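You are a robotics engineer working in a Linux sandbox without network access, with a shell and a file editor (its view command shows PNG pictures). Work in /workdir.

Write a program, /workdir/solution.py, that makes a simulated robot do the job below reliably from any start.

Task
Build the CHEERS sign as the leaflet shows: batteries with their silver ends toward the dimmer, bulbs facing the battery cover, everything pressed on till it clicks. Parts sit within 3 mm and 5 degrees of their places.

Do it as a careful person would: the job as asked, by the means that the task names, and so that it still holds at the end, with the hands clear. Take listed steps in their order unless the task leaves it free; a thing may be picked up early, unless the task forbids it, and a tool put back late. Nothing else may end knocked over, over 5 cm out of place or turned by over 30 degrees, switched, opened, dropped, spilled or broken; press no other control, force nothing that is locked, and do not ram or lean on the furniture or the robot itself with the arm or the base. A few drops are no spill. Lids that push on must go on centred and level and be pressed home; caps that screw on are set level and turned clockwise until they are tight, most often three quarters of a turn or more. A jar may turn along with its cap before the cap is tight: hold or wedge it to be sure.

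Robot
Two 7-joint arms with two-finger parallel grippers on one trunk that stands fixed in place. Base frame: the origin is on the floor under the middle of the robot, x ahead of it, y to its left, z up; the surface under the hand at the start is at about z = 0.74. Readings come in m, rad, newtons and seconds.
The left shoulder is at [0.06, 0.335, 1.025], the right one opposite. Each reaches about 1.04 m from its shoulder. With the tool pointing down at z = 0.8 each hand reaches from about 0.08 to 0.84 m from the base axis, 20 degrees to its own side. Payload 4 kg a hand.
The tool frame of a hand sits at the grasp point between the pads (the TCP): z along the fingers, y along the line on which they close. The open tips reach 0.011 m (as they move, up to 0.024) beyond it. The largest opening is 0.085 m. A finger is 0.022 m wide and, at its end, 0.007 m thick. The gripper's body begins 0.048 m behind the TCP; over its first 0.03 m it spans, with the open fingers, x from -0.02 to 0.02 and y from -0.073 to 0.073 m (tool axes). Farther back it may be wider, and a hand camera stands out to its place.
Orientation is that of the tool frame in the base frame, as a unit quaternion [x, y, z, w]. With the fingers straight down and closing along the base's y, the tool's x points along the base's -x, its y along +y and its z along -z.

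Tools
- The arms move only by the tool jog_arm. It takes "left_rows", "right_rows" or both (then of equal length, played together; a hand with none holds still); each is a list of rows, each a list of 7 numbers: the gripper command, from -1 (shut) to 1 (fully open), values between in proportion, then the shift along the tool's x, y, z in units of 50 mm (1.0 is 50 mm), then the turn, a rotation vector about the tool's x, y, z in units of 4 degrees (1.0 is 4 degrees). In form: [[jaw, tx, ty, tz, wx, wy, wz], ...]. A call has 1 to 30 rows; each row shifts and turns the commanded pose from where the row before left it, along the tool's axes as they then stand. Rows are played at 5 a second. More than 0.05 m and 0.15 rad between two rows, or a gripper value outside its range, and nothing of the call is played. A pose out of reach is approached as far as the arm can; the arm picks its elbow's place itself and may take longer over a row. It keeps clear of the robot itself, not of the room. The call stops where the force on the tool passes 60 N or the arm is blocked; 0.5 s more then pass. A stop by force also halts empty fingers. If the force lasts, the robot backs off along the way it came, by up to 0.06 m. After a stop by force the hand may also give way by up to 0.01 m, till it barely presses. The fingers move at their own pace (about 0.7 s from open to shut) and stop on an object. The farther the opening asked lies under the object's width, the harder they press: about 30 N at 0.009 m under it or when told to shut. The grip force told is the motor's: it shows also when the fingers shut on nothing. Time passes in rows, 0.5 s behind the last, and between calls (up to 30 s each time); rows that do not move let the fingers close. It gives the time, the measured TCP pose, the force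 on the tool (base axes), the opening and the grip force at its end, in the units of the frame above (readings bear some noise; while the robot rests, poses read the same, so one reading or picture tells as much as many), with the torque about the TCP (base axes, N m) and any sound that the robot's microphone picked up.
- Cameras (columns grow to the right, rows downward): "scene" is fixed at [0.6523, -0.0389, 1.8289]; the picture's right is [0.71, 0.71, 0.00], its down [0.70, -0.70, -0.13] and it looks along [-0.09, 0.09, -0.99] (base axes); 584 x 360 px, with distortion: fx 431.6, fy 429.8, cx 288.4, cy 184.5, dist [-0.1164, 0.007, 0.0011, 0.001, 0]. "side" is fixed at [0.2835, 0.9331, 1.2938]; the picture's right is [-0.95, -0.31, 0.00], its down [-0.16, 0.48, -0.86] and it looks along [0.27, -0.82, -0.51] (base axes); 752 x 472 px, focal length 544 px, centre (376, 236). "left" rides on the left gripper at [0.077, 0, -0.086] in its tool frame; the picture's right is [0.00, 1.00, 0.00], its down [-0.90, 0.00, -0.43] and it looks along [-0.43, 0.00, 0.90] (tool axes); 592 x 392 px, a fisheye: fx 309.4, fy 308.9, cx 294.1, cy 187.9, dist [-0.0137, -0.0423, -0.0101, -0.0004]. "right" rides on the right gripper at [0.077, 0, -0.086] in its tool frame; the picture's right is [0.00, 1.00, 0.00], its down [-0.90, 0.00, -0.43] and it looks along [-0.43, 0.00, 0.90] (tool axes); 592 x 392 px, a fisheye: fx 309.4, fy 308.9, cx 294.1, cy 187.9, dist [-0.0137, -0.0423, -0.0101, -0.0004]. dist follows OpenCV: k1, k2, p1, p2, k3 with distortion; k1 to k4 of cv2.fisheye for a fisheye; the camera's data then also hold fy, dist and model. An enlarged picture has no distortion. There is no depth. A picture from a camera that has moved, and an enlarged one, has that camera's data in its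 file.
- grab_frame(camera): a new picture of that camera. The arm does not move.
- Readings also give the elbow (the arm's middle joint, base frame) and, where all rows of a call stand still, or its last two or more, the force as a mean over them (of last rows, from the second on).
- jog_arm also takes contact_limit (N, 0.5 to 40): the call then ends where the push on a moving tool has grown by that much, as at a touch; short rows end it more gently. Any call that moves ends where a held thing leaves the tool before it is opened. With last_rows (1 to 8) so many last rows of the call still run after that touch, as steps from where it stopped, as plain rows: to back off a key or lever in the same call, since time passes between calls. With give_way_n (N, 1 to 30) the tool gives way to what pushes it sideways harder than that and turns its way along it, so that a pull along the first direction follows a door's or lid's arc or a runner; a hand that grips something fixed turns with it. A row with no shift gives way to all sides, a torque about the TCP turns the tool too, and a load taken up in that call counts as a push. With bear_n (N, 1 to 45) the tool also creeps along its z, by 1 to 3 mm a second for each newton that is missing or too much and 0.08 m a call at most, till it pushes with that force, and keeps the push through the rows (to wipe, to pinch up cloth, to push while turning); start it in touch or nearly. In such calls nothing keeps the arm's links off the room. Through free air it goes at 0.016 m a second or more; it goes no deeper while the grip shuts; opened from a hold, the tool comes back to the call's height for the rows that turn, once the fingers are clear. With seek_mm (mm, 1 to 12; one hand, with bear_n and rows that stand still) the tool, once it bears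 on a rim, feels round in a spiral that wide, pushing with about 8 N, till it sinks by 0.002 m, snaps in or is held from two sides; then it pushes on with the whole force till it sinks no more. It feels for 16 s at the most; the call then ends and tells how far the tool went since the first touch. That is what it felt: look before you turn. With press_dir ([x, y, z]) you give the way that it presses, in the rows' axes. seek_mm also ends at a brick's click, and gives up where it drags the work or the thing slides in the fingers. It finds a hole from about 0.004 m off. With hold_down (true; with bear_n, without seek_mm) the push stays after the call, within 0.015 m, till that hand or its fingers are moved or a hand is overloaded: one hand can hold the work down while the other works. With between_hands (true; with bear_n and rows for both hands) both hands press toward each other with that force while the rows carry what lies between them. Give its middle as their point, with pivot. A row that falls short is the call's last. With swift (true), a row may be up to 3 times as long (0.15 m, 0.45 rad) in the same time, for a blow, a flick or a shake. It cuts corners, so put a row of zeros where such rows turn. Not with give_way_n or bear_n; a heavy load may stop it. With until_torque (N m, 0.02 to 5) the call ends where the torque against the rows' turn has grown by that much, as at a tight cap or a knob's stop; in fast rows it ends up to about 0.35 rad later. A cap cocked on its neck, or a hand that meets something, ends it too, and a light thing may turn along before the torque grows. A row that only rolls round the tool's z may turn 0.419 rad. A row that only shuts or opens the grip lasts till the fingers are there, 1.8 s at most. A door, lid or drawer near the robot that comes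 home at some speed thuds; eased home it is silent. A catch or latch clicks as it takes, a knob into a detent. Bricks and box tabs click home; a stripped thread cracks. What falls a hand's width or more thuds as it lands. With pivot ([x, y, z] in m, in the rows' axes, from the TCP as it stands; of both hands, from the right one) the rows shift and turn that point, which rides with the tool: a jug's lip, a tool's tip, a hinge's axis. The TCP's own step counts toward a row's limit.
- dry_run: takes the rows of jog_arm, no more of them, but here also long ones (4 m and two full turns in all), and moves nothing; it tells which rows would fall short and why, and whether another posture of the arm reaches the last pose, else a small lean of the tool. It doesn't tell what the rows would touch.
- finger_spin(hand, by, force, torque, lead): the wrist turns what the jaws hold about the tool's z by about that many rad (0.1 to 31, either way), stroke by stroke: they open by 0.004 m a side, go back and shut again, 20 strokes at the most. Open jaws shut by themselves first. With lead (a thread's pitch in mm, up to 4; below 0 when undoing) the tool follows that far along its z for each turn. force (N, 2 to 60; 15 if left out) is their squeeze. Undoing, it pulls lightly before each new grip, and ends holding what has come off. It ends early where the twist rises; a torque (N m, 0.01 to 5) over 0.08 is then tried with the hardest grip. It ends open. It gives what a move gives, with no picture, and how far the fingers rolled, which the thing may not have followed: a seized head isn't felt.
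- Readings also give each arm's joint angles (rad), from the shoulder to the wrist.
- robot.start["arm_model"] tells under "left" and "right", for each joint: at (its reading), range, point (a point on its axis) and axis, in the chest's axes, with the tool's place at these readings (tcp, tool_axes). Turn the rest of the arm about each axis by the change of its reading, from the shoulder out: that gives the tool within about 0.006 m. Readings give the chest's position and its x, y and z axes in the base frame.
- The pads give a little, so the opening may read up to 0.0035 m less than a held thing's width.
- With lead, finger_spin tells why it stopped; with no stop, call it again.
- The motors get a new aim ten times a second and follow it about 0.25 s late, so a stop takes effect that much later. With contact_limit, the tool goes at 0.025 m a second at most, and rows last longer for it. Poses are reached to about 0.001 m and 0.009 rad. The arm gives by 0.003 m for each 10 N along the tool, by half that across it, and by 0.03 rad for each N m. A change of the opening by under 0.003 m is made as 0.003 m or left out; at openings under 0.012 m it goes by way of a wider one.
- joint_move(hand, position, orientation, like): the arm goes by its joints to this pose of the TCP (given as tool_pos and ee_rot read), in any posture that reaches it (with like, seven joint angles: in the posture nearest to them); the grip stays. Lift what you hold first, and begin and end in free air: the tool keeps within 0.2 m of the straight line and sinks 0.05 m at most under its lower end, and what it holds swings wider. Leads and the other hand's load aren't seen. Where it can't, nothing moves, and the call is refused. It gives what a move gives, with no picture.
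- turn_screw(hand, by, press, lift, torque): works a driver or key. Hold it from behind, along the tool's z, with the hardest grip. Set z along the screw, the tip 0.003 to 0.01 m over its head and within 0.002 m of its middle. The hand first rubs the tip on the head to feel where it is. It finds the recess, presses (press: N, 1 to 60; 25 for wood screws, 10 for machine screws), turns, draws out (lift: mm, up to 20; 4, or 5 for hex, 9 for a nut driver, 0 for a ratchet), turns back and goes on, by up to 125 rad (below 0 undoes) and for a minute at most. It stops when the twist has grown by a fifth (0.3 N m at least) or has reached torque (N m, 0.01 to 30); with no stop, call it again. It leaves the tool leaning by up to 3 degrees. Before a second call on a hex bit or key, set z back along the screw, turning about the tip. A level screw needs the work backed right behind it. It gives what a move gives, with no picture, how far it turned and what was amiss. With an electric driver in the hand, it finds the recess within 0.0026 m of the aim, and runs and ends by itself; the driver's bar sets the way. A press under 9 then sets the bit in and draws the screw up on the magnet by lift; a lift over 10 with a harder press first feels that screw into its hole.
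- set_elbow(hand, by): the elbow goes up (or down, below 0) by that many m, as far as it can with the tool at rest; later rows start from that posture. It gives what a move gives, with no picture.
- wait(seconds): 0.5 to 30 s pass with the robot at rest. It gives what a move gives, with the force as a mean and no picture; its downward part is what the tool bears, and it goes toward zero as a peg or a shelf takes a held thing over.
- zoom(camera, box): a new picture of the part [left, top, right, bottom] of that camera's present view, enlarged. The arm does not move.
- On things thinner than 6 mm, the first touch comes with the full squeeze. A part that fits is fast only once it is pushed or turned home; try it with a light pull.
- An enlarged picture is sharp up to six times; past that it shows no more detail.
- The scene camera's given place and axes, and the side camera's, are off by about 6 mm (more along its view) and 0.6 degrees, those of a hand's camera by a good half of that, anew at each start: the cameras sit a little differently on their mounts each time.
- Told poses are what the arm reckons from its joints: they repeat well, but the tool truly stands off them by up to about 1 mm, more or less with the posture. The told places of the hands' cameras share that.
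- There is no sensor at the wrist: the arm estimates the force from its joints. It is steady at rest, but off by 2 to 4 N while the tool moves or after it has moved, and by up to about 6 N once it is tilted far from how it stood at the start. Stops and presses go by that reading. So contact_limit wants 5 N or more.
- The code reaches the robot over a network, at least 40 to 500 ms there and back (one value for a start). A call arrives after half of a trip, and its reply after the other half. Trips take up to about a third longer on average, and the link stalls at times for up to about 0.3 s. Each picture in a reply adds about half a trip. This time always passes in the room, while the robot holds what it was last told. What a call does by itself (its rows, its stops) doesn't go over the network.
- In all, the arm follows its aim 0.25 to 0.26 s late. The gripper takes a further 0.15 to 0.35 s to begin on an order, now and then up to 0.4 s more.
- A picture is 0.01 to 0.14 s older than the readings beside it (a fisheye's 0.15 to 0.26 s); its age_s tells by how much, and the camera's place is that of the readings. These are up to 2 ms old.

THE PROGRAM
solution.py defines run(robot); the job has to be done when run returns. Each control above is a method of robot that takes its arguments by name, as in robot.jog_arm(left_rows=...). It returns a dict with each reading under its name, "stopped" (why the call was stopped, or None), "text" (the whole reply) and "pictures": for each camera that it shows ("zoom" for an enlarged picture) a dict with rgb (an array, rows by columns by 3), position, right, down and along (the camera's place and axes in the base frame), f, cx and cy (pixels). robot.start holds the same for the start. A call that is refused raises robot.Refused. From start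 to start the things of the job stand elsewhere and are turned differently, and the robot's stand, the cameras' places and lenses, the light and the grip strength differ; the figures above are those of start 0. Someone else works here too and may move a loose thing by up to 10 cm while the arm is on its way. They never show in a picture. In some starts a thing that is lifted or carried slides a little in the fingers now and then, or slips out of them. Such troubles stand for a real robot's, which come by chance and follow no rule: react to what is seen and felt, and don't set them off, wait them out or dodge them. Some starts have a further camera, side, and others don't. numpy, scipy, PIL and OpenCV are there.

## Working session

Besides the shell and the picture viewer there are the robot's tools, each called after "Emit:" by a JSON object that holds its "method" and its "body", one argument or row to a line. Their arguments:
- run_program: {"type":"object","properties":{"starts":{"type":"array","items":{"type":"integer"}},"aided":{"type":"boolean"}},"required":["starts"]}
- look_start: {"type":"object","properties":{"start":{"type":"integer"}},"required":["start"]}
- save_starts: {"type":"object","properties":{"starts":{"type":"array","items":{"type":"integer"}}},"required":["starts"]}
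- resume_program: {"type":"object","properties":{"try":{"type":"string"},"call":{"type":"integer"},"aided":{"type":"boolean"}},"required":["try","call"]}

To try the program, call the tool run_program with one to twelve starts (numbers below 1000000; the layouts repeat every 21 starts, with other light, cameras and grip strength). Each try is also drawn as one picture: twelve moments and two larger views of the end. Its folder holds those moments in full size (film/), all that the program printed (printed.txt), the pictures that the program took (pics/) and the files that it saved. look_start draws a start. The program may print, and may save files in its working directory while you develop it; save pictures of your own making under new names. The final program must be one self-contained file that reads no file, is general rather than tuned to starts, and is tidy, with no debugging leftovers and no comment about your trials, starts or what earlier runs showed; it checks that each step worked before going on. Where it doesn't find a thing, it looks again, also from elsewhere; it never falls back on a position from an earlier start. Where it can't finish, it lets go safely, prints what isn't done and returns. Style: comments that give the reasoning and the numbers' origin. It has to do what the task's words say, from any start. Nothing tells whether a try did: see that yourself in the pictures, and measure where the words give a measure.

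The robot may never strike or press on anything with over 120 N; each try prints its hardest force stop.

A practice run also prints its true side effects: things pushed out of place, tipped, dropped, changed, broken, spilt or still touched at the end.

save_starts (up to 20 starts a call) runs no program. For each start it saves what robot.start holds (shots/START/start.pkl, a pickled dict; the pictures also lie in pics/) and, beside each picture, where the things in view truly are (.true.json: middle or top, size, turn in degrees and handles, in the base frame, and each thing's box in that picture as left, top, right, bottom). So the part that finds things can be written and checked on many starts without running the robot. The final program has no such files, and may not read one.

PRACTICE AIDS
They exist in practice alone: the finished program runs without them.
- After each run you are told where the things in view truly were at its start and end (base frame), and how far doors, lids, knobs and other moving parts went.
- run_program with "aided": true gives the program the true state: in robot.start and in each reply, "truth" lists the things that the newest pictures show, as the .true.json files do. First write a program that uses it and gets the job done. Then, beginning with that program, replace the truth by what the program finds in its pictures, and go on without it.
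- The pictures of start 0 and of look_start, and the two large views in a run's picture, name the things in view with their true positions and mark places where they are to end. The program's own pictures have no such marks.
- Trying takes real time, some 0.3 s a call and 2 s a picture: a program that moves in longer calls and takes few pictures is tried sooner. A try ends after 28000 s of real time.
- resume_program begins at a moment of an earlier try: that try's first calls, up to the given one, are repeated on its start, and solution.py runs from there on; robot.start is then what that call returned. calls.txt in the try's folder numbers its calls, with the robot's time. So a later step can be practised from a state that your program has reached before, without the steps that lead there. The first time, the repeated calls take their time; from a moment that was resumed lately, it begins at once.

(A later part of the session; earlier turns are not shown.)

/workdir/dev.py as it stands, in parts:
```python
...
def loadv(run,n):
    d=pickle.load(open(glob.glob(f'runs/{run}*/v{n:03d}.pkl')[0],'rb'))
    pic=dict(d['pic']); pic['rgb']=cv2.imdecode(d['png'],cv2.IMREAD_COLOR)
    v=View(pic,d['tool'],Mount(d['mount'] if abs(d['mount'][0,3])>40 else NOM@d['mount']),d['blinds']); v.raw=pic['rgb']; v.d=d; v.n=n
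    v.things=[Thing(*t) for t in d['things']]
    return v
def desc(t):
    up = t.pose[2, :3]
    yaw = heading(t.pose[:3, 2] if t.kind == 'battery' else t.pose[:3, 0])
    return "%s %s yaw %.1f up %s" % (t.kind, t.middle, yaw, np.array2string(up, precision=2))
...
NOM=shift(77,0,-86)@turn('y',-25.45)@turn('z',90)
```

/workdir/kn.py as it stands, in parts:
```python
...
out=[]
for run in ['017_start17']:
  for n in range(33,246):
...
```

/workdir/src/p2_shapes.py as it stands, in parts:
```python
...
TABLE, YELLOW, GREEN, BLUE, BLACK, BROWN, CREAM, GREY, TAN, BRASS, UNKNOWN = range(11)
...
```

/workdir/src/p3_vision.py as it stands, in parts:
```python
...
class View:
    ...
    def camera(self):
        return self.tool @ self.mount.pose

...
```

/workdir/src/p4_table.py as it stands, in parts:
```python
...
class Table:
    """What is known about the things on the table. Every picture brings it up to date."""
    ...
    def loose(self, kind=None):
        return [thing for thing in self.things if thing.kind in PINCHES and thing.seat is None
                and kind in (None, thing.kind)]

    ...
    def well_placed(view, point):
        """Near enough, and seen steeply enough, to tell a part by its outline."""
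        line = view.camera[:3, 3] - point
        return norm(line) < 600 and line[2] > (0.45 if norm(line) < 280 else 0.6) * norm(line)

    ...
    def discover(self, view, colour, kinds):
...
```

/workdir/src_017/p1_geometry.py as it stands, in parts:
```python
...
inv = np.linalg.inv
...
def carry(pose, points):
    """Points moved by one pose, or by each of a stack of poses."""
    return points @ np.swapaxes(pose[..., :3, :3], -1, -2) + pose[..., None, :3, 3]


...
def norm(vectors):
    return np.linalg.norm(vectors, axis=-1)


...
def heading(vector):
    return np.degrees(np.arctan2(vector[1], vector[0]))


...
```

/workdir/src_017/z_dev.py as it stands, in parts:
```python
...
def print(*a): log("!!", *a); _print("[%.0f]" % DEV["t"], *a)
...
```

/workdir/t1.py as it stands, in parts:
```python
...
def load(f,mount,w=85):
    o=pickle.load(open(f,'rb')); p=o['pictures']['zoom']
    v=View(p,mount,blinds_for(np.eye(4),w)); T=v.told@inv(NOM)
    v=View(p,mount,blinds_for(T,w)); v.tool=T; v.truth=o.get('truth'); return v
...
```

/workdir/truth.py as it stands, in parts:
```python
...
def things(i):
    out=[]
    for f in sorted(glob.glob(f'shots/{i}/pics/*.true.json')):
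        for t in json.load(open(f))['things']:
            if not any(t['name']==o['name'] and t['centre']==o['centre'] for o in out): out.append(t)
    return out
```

View /workdir/v/a.png

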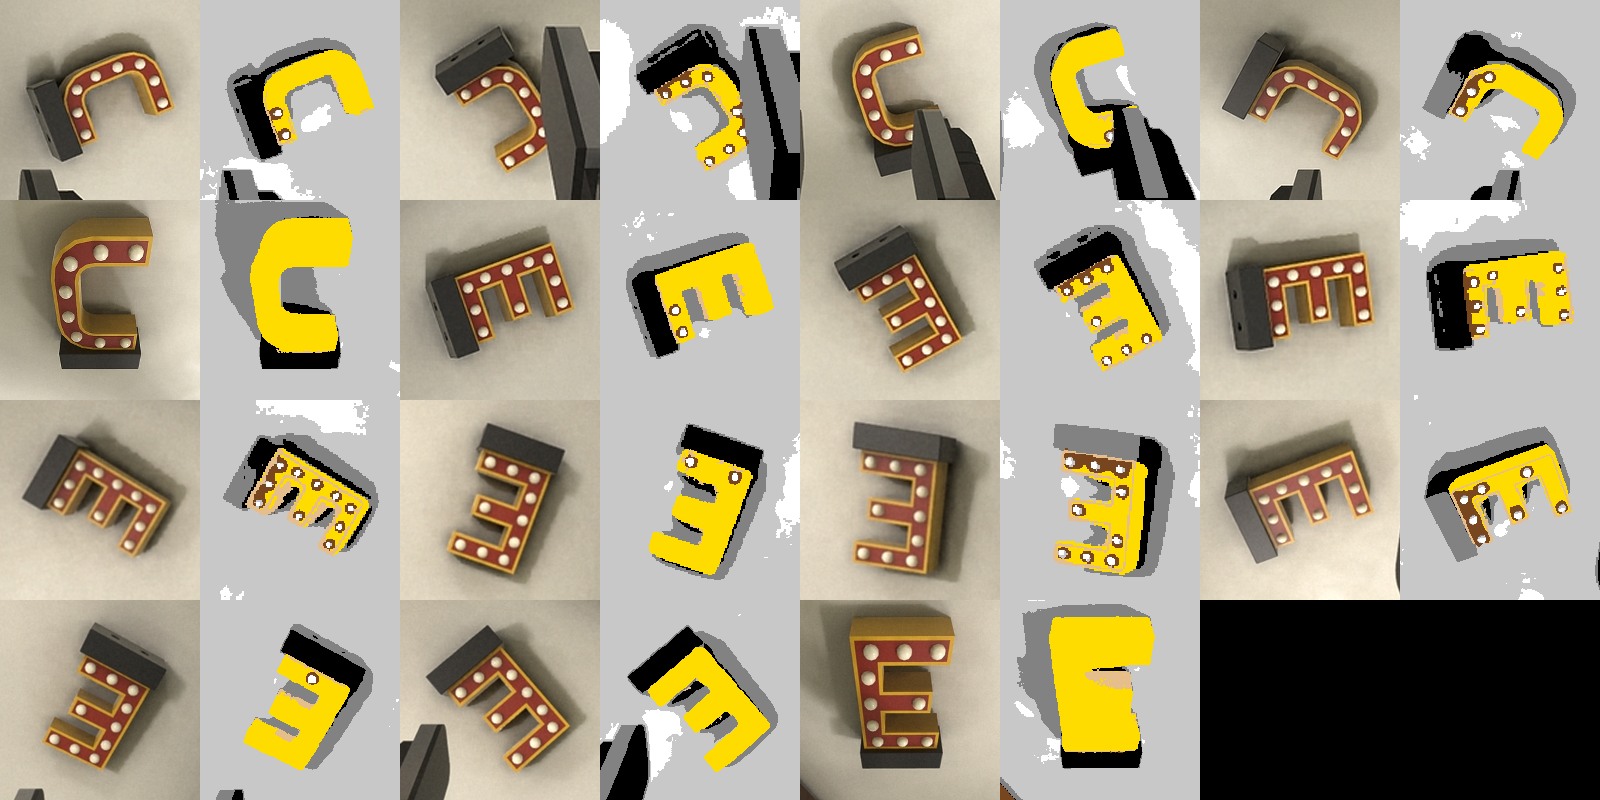

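```bash
cd /workdir && export OMP_NUM_THREADS=1 && cat > kn2.py <<'E'
from dev import *
import os
def views():
  for d_ in sorted(glob.glob('runs/01[2-9]_*')+glob.glob('runs/02*')):
    run=os.path.basename(d_)
    for f in sorted(glob.glob(d_+'/v*.pkl'))[10:]:
        d=pickle.load(open(f,'rb')); n=int(f[-7:-4])
        T=d['truth']; T=T['things'] if isinstance(T,dict) else T
        k=[x for x in T or [] if x['name']=='dimmer knob']
        if not k or k[0]['centre'][2]>.76 or d['held'] and d['things'][d['held'][0]][0]=='knob': continue
        if abs(d['mount'][0,3])<40: d['mount']=NOM@d['mount']
        k=k[0]; C=np.array(k['centre'])*1000; cam=d['tool']@d['mount']; l=carry(inv(cam),C)[0]
        px=d['pic']['f']*l[:2]/l[2]+(d['pic']['cx'],d['pic']['cy'])
        if 30<px[0]<560 and 30<px[1]<400 and norm(l)<520 and l[2]>0: yield run,n,k,C
if __name__=='__main__':
  lying_=sys.argv[1]=='l'; ims=[]; R=[]
  for run,n,k,C in views():
    if (k['tilt']>45)!=lying_: continue
    v=loadv(run,n)
    if not Table.well_placed(v,C): continue
    tb=Table(['knob']); tb.things=[t for t in v.things if t.kind!='knob']; tb.base=next(t for t in tb.things if t.kind=='base')
    if v.d['held']: i,g,m=v.d['held']; v.things[i].pose=v.tool@g
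    tb.discover(v,CREAM,['knob']); f=[t for t in tb.loose('knob') if norm(t.middle-C)<15]; d=norm(C-v.camera[:3,3])
    false=[t for t in tb.loose('knob') if t not in f]
    for t in false: print('   FALSE',run,n,desc(t),'%.2f'%t.match)
    if not f: print(run,n,'d %.0f'%d,'missed','puzzle' if any(norm(p-C)<40 for _,p in tb.puzzles) else ''); continue
    t=f[0]; z=t.pose[:3,2]; R.append((d,t.match,norm((t.middle-C)[:2])))
    if lying_ or z[2]<.9 or t.match<.7 or norm((t.middle-C)[:2])>3.5: print(run,n,'d %.0f'%d,'y',k['yaw'],'| z %.1f hd %.0f'%(z[2],heading(z)),'m %.2f sided %.1f'%(t.match,t.sided),(t.middle-C)[:2].round(1))
  R=np.array(R); 
  for lo,hi in((0,200),(200,300),(300,600)):
    r=R[(R[:,0]>lo)&(R[:,0]<=hi)]; print(lo,hi,len(r),len(r) and np.percentile(r[:,1],(0,10,50)),len(r) and np.percentile(r[:,2],(50,90,100)))
E
(python kn2.py l > /tmp/a.txt & python kn2.py u > /tmp/b.txt; wait); sed 's/017_start17//' /tmp/a.txt | paste - - | sed 's/  */ /g'; cat /tmp/b.txt
```

```text
 39 d 186 missed 	 40 d 228 y 70.0 | z 0.0 hd 71 m 0.62 sided 0.0 [-1. -1.1]
 41 d 228 missed puzzle	 42 d 228 missed puzzle
 43 d 189 missed 	 44 d 189 missed 
 48 d 432 missed puzzle	 49 d 181 y 71.0 | z 0.0 hd 158 m 0.88 sided 0.0 [-0.5 0.5]
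 50 d 228 missed puzzle	 51 d 230 missed puzzle
 52 d 229 y 71.0 | z 0.0 hd 167 m 0.60 sided 0.0 [-0.2 -0.2]	 53 d 179 missed 
 54 d 319 y 71.0 | z 0.0 hd 162 m 0.64 sided 0.0 [0.6 0.5]	 55 d 245 missed puzzle
 56 d 245 missed puzzle	 57 d 246 y 71.0 | z 0.0 hd 162 m 0.64 sided 0.0 [-0.1 -1.2]
 61 d 370 missed puzzle	 68 d 244 missed puzzle
 69 d 246 missed puzzle	 70 d 246 y 71.0 | z 0.0 hd 161 m 0.64 sided 0.0 [-0.1 -0.7]
 74 d 432 missed puzzle	 75 d 454 missed puzzle
 95 d 342 missed puzzle	 107 d 261 missed 
 113 d 431 missed puzzle	 114 d 455 missed puzzle
 122 d 235 y 71.0 | z 0.0 hd 161 m 0.63 sided 0.0 [ 0.3 -1.6]	 124 d 277 missed puzzle
 134 d 343 missed puzzle	 156 d 383 missed puzzle
 157 d 346 y 71.0 | z 0.0 hd 162 m 0.73 sided 0.0 [-0.2 -0.9]	 158 d 185 y 71.0 | z 0.0 hd 161 m 0.86 sided 0.0 [-1. 0.7]
 164 d 188 y 29.0 | z 0.0 hd 120 m 0.86 sided 0.0 [-0. 0.2]	 165 d 229 y 29.0 | z 0.0 hd 120 m 0.74 sided 0.0 [-0.7 1.7]
 166 d 228 y 29.0 | z 0.0 hd 121 m 0.72 sided 0.0 [-1.3 0.3]	 167 d 228 y 29.0 | z 0.0 hd 122 m 0.70 sided 0.0 [-0.9 -0.8]
 168 d 187 missed 	 172 d 428 y 29.0 | z 0.0 hd 116 m 0.71 sided 0.0 [-0.2 0.3]
 173 d 192 missed puzzle	 174 d 229 y 29.0 | z 0.0 hd 120 m 0.74 sided 0.0 [-0.4 0.6]
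 175 d 230 y 29.0 | z 0.0 hd 120 m 0.69 sided 0.0 [-0.8 0.2]	 176 d 229 y 29.0 | z 0.0 hd 121 m 0.69 sided 0.0 [-0.8 -1. ]
 177 d 189 missed puzzle	 178 d 329 y 132.0 | z 0.0 hd 31 m 0.80 sided 0.0 [ 1.4 -0.3]
 179 d 184 y 132.0 | z 0.0 hd 30 m 0.63 sided 0.0 [0.7 1.1]	 180 d 227 y 132.0 | z 0.0 hd 134 m 0.74 sided 0.0 [ 1.5 -0.1]
 181 d 229 y 132.0 | z 0.0 hd 25 m 0.73 sided 0.0 [0.8 1.1]	 182 d 229 y 132.0 | z 0.0 hd 30 m 0.81 sided 0.0 [ 0.4 -0.3]
 183 d 185 y 132.0 | z 0.0 hd 123 m 0.62 sided 0.0 [-0.1 0.1]	 184 d 185 y 132.0 | z 0.0 hd 29 m 0.66 sided 0.0 [0.3 1.3]
 186 d 189 missed 	 187 d 321 y 118.0 | z 0.0 hd 18 m 0.66 sided 0.0 [0.8 1. ]
 188 d 185 missed puzzle	 189 d 229 y 118.0 | z 0.0 hd 106 m 0.68 sided 0.0 [ 0.6 -1.3]
 190 d 229 y 118.0 | z 0.0 hd 15 m 0.65 sided 0.0 [1.1 0.3]	 191 d 229 y 118.0 | z 0.0 hd 19 m 0.72 sided 0.0 [0.1 1.2]
 192 d 181 y 118.0 | z 0.0 hd 17 m 0.63 sided 0.0 [0.4 1.3]	 194 d 177 y -69.0 | z -0.0 hd -162 m 0.64 sided 1.3 [-0.9 1.2]
 195 d 322 missed puzzle	 199 d 244 missed puzzle
 200 d 246 y -69.0 | z 0.0 hd 17 m 0.62 sided 0.0 [0.9 0.2]	 201 d 246 y -69.0 | z 0.0 hd 25 m 0.69 sided 0.0 [0.3 1.2]
 202 d 189 missed puzzle	 206 d 428 y -69.0 | z 0.0 hd 25 m 0.65 sided 0.0 [ 1.9 -0.8]
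 207 d 190 missed puzzle	 208 d 230 missed puzzle
 209 d 231 y -69.0 | z 0.0 hd 4 m 0.64 sided 0.0 [0.9 1.8]	 210 d 230 y -69.0 | z 0.0 hd 22 m 0.66 sided 0.0 [0.5 0.7]
 211 d 196 y -69.0 | z 0.0 hd 125 m 0.60 sided 0.0 [-0.6 -0.3]	 215 d 428 y -59.0 | z 0.0 hd 33 m 0.67 sided 0.0 [ 1.7 -0. ]
 216 d 192 missed 	 217 d 232 missed puzzle
 218 d 234 y -59.0 | z 0.0 hd 20 m 0.64 sided 0.0 [1.6 1.1]	 219 d 233 y -59.0 | z 0.0 hd 110 m 0.63 sided 0.0 [0.6 0.6]
 220 d 189 missed 	 222 d 188 missed 
 223 d 320 missed puzzle	 227 d 245 y 1.0 | z 0.0 hd 94 m 0.66 sided 0.0 [-2. 0.7]
 228 d 244 y 1.0 | z 0.0 hd 1 m 0.61 sided 0.0 [-0.5 0.7]	 229 d 245 y 1.0 | z 0.0 hd 94 m 0.60 sided 0.0 [-1. -0.5]
 233 d 371 missed puzzle	 237 d 245 y 1.0 | z 0.0 hd 99 m 0.68 sided 0.0 [-1.3 -0.5]
 238 d 244 y 1.0 | z 0.0 hd 4 m 0.61 sided 0.0 [-0.5 0.4]	 239 d 245 y 1.0 | z 0.0 hd 91 m 0.62 sided 0.0 [-1. -0.3]
 240 d 184 missed puzzle	0 200 9 [0.6 0.62 0.64] [1.2 1.39 1.49]
200 300 29 [0.6 0.61 0.66] [1.18 1.88 2.16]	300 600 7 [0.64 0.64 0.67] [1.28 1.89 2.11]
013_start4 15 d 452 y -170.0 | z 0.0 hd 107 m 0.77 sided 0.0 [-0.9 -1.1]
013_start5 11 d 465 missed 
016_start10 16 d 432 y 61.0 | z 0.0 hd 107 m 0.76 sided 0.0 [ 0.8 -1.8]
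016_start11 15 d 442 y 103.0 | z 0.0 hd 122 m 0.72 sided 0.0 [ 0.5 -1.1]
016_start6 16 d 411 y 120.0 | z 0.0 hd 101 m 0.79 sided 0.0 [0.4 1.1]
016_start6 21 d 183 missed puzzle
016_start6 25 d 189 y 120.0 | z 1.0 hd 0 m 0.68 sided 1.1 [1.2 0. ]
016_start8 25 d 211 missed 
   FALSE 016_start8 34 knob [649.07 280.05 751.2 ] yaw 89.4 up [-1.  0.  0.] 0.68
016_start9 14 d 483 missed 
016_start9 16 d 446 missed 
   FALSE 017_start13 15 knob [ 395.34 -203.94  748.6 ] yaw -1.6 up [0. 0. 1.] 0.61
017_start14 25 d 229 missed 
017_start14 26 d 199 missed puzzle
017_start15 16 d 437 y 180.0 | z 0.0 hd 132 m 0.75 sided 0.0 [-2.4  3.5]
0 200 29 [0.68 0.79 0.91] [0.77 1.53 3.3 ]
200 300 18 [0.79 0.87 0.91] [1.   1.69 2.  ]
300 600 37 [0.72 0.75 0.84] [1.17 2.32 4.23]
```

```bash
cd /workdir && ls && wc -l src/* && cat build.sh
```

```text
ba.py
build.sh
cal0_left.npy
cal0_left2.npy
colstats.pkl
crop.py
cs.py
cs2.py
dev.py
ed.py
faces.pkl
fr.py
fr2.py
fr3.py
grid.py
jm.py
kn.py
kn2.py
lay.py
lg.py
lib0.py
mont.py
mounts008.pkl
ortho.py
pics
runs
shapefit.py
shapeobs.pkl
shots
solution.py
src
src_012
src_016
src_017
start0
stats.py
sv.py
sv2.py
t1.py
t10.py
t11.py
t12.py
t13.py
t14.py
t2.py
t3.py
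t4.py
t5.py
t6.py
t7.py
t8.py
t9.py
tb.py
te.py
tg.py
tg2.py
tp.py
tr.py
truth.py
tz.py
v
wd.py
    94 src/exp_core.py
    83 src/p1_geometry.py
   187 src/p2_shapes.py
   398 src/p3_vision.py
   291 src/p4_table.py
   127 src/p5_arm.py
   370 src/p6_planner.py
   431 src/p7_job.py
    24 src/z_collect.py
   109 src/z_dev.py
  2114 total
cd /workdir; if [ "$1" = final ]; then cat src/p[0-9]_*.py > solution.py; else cat src/p[0-9]_*.py src/z_dev.py > solution.py; fi; python -c "import ast;ast.parse(open('solution.py').read())"; wc -l solution.py
```

```bash
cd /workdir && cat src/p1_geometry.py src/p2_shapes.py
```

```text
import itertools
import re
from collections import Counter
from contextlib import contextmanager, suppress
from dataclasses import dataclass, replace
from functools import lru_cache

import cv2
import numpy as np
from scipy.spatial.transform import Rotation

# ------------------------------------------------------------------------------------------
# Poses. Lengths are in mm throughout, and a pose is a 4 x 4 matrix.
# ------------------------------------------------------------------------------------------

TABLE_Z = 740.0   # from the task; the base's height is measured again in the pictures
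inv = np.linalg.inv


def shift(x=0.0, y=0.0, z=0.0):
    pose = np.eye(4)
    pose[:3, 3] = x, y, z
    return pose


def spin(axis, angle):
    """Rotation matrices about one coordinate axis, for an array of angles in rad."""
    i, j = (axis + 1) % 3, (axis + 2) % 3
    matrix = np.zeros(np.shape(angle) + (3, 3))
    matrix[..., axis, axis] = 1
    matrix[..., i, i] = matrix[..., j, j] = np.cos(angle)
    matrix[..., j, i] = np.sin(angle)
    matrix[..., i, j] = -np.sin(angle)
    return matrix


def turn(axis, degrees):
    pose = np.eye(4)
    pose[:3, :3] = spin("xyz".index(axis), np.radians(degrees))
    return pose


def twist(step):
    """The pose for three shifts in mm and a rotation vector in degrees."""
    pose = shift(*step[:3])
    pose[:3, :3] = Rotation.from_rotvec(step[3:], degrees=True).as_matrix()
    return pose


def untwist(pose):
    return np.r_[pose[:3, 3], Rotation.from_matrix(pose[:3, :3]).as_rotvec(degrees=True)]


def carry(pose, points):
    """Points moved by one pose, or by each of a stack of poses."""
    return points @ np.swapaxes(pose[..., :3, :3], -1, -2) + pose[..., None, :3, 3]


def raised(pose, height):
    return shift(z=height) @ pose


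def norm(vectors):
    return np.linalg.norm(vectors, axis=-1)


def angle(first, second):
    """Degrees between two unit vectors."""
    return np.degrees(np.arccos(np.clip(np.dot(first, second), -1, 1)))


def slant(tool):
    """Degrees between a tool's fingers and straight down."""
    return angle(tool[:3, 2], (0, 0, -1))


def heading(vector):
    return np.degrees(np.arctan2(vector[1], vector[0]))


DOWN = turn("y", 180)   # fingers straight down, closing along y, camera on the -x side


# ------------------------------------------------------------------------------------------
# The kit and the gripper. A shape is a list of convex solids (colour, corner points), listed
# from low z to high z. All sizes were measured in calibrated close-ups.
# ------------------------------------------------------------------------------------------

TABLE, YELLOW, GREEN, BLUE, BLACK, BROWN, CREAM, GREY, TAN, BRASS, UNKNOWN = range(11)


def block(xs, ys, zs):
    return np.array(list(itertools.product(xs, ys, zs)), float)


def bevelled(xs, ys, zs, bevel):
    inner = [(low + bevel, high - bevel) for low, high in (xs, ys, zs)]
    return np.vstack([block(xs, *inner[1:]), block(inner[0], ys, inner[2]), block(*inner[:2], zs)])


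def arc(x, y, radius, first, last, steps):
    angles = np.radians(np.linspace(first, last, steps + 1))
    return list(zip(x + radius * np.cos(angles), y + radius * np.sin(angles)))


def prism(outline, axis, ends):
    return np.vstack([np.insert(np.array(outline, float), axis, end, axis=1) for end in ends])


def rod(axis, middle, radius, ends, steps=24):
    return prism(arc(*middle, radius, 0, 360, steps)[1:], axis, ends)


def skin(xs, ys, zs, spacing):
    """Points all over the faces of a box, for collision tests."""
    axes = [np.linspace(a, b, int(np.ceil(abs(b - a) / spacing)) + 1) for a, b in (xs, ys, zs)]
    points = np.stack(np.meshgrid(*axes), -1).reshape(-1, 3)
    return points[((points == points.min(0)) | (points == points.max(0))).any(1)]


BODY = (-8.2, 8.2)   # a figure's front and back


def strokes(*paths):
    """A letter's body: mitred strokes, 12 wide, along paths of (x, z)."""
    solids = []
    for path in map(np.array, paths):
        along = np.diff(path, axis=0) / norm(np.diff(path, axis=0))[:, None]
        across = np.vstack([along[0], along, along[-1]]) @ [[0, 1], [-1, 0]]
        mitre = across[:-1] + across[1:]
        mitre *= 12 / norm(mitre)[:, None] ** 2
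        for i in range(len(path) - 1):
            quad = np.vstack([path[i:i + 2] + mitre[i:i + 2], path[i:i + 2] - mitre[i:i + 2]])
            solids.append((YELLOW, prism(quad, 1, BODY)))
    return solids


# A figure stands on its foot at z = 0 and has its bulbs on the -y face.
FOOT = [(BLACK, bevelled((-23.5, 23.5), (-11.5, 11.5), (0, 14), 0.3))]
LEAVES = ((-12, 44), (12, 44), (0, 62))
FIGURES = {
    "C": strokes([(20, 70), *arc(-3, 57, 13, 90, 180, 3), *arc(-3, 33, 13, 180, 270, 3), (20, 20)]),
    "H": strokes([(-16, 14), (-16, 76)], [(16, 14), (16, 76)], [(-16, 45), (16, 45)]),
    "E": strokes([(20, 70), (-15, 70), (-15, 20), (20, 20)], [(-15, 45), (14, 45)]),
    "R": strokes([(-16, 14), (-16, 70), *arc(2, 57, 13, 90, -90, 5), (-16, 44)],
                 [(2, 44), (16, 22), (16, 14)]),
    "S": strokes([(19, 70), *arc(-3, 57.5, 12.5, 90, 270, 5), *arc(3, 32.5, 12.5, 90, -90, 5),
                  (-19, 20)]),
    "shamrock": [(GREEN, block((-4.5, 4.5), BODY, (14, 54))),
                 (GREEN, block((-7, 7), BODY, (42, 55))),
                 *[(GREEN, rod(1, leaf, 10.5, BODY, 16)) for leaf in LEAVES]],
}

# The base: x runs toward the dimmer, y from the battery holders to the figures' sockets.
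BASE_TOP = 26.0
SOCKETS = [(54 * (i - 3.5), 27) for i in range(8)]
HOLDERS = [(-43 + 58 * i, -24) for i in (-1, 0, 1)]
DIMMER = (130, -24)


def base_solids():
    solids = [(BROWN, bevelled((-225, 225), (-50, 50), (0, BASE_TOP), 1.0)),
              (BRASS, rod(2, DIMMER, 20.1, (26, 26.05), 48))]
    for x, y in SOCKETS:
        solids.append((BLACK, block((x - 24.5, x + 24.5), (y - 12.5, y + 12.5), (26, 26.05))))
        solids += [(UNKNOWN, rod(2, (x + side, y), 2.3, (26, 36), 6)) for side in (-9.5, 9.5)]
    for x, y in HOLDERS:
        solids.append((BLACK, block((x - 29, x + 29), (y - 11.5, y + 11.5), (26, 30))))
        for end in (-1, 1):
            solids.append((BLACK, block((x + 26 * end, x + 29 * end), (y - 11.5, y + 11.5), (30, 45))))
            solids += [(BLACK, block((x + 14 * end, x + 26 * end), (y + 7.5 * side, y + 11 * side),
                                     (30, 41))) for side in (-1, 1)]
    return solids + [(UNKNOWN, rod(2, DIMMER, 3, (26, 37), 12))]


# The knob is cream all over, but only its faces that look up are lighter than the table.
KNOB = rod(2, (0, 0), 11.2, (0, 17.2))
KNOB_FACES = [KNOB[:24], KNOB[24:], *[KNOB[[i, (i + 1) % 24, i + 24, (i + 1) % 24 + 24]] for i in range(24)]]

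SHAPES = {
    **{name: FOOT + body for name, body in FIGURES.items()},
    "battery": [(BLUE, rod(2, (0, 0), 7, (-24.7, 11))), (GREY, rod(2, (0, 0), 7, (11, 24)))],
    "cover": [(BLACK, bevelled((-92, 92), (-15.5, 15.5), (0, 23), 0.4))],
    "knob": [(GREY, KNOB), *[(CREAM, face) for face in KNOB_FACES]],
    "base": base_solids(),
    "rest": [(TAN, block((-125, 125), (-10.5, 10.5), (0, 6)))],
    # An A3 board that leans back by 27 degrees, in strips so that a relief can follow its slope.
    "leaflet": [(UNKNOWN, carry(turn("x", -27), block((-215, 215), (-3, 6), (z, z + 30))))
                for z in range(0, 300, 30)],
}
CORNERS = {kind: np.vstack([points for _, points in solids]) for kind, solids in SHAPES.items()}
BOUNDS = {kind: np.c_[points.min(0), points.max(0)] for kind, points in CORNERS.items()}
LENGTHS = {kind: np.ptp(bounds, axis=1).max() for kind, bounds in BOUNDS.items()}


def lying(kind, *turns):
    """Poses in which a thing rests on the plane z = 0, with its middle over the origin."""
    poses = [pose @ shift(*-BOUNDS[kind].mean(1)) for pose in turns]
    return [raised(pose, -carry(pose, CORNERS[kind])[:, 2].min()) for pose in poses]


# A figure lies at 92 degrees, not 90, because its foot is thicker than its body.
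UPRIGHT = np.eye(4)
RESTS = {
    **{kind: lying(kind, UPRIGHT, turn("x", 92), turn("x", -92), turn("y", 91), turn("y", -91))
       for kind in FIGURES},
    "battery": lying("battery", turn("y", 90)),
    "knob": lying("knob", UPRIGHT, turn("y", 90)),
    **{kind: lying(kind, UPRIGHT) for kind in ("cover", "base", "rest")},
}
# Degrees after which a thing that is turned about its z looks, and fits, the same again.
SYMMETRY = {"knob": 15, "cover": 180, "rest": 180}
# Reversed like this, a thing has the same outline, but its silver end, hole or bulbs change sides.
REVERSALS = {"battery": shift(z=-13.7) @ turn("x", 180), "knob": shift(z=17.2) @ turn("y", 180),
             "H": turn("z", 180), "shamrock": turn("z", 180)}
BULB_LINES = {"H": [(x, z) for x in (-16, 16) for z in range(20, 71, 2)],
              "shamrock": [(x + dx, z + dz) for x, z in LEAVES for dx in (-3, 0, 3) for dz in (-3, 0, 3)]}


def attitudes(kind):
    """Turns that bring any side of a thing to the top, 22.5 degrees apart."""
    round_ = kind in ("battery", "knob")
    return [turn("y", tilt) @ turn("z", roll) for tilt in np.linspace(0, 180, 9) for roll in np.linspace(
        0, 360, 1 if round_ else 1 + int(15 * np.sin(np.radians(tilt))), endpoint=False)]


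def twins(kind):
    return [turn("z", yaw) for yaw in range(0, 360, SYMMETRY.get(kind, 360))]


@dataclass(eq=False)
class Thing:
    kind: str
    pose: np.ndarray
    seat: np.ndarray = None   # once it is fitted: its pose in the base's frame
    match: float = 1          # how well the last picture bore it out
    sided: float = 0          # how firmly pictures have told which way round it is
    examined: bool = False    # as it lies now, it has been measured from several sides
    askew: bool = False       # and was found to lean on something, or to lie on top of it

    @property
    def middle(self):
        return carry(self.pose, BOUNDS[self.kind].mean(1))[0]

    @property
    def bottom(self):
        return carry(self.pose, CORNERS[self.kind])[:, 2].min()


def fingertip(opening):
    """How far the tips reach past the TCP: the fingers swing on links 59.3 long."""
    return np.sqrt(59.3 ** 2 - (opening / 2 - 5) ** 2) - 35


def finger_boxes(opening, tip):
    """Pads and their backing, as (xs, ys, zs) in the tool's frame."""
    return [((-11, 11), (side * (opening / 2 + inner), side * (opening / 2 + outer)), zs)
            for side in (-1, 1)
            for inner, outer, zs in ((0, 7.5, (tip - 38, tip)), (7.5, 13.5, (tip - 45, tip - 6)))]


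def hand_boxes(opening, tip):
    """The rest of the gripper: knuckles, palm, wrist, camera, and the boxes on the wrist."""
    knuckles = [((-18, 18), (side * min(opening / 2, 22), side * (opening / 2 + 32)), (-95, tip - 42))
                for side in (-1, 1)]
    return knuckles + [((-20, 20), (-42, 42), (-95, -48)), ((-40, 40), (-40, 40), (-200, -92)),
                       ((63, 99), (-15, 15), (-118, -82)), ((-57, -35), (-16, 16), (-124, -84)),
                       ((35, 80), (-45, 45), (-165, -140))]
```

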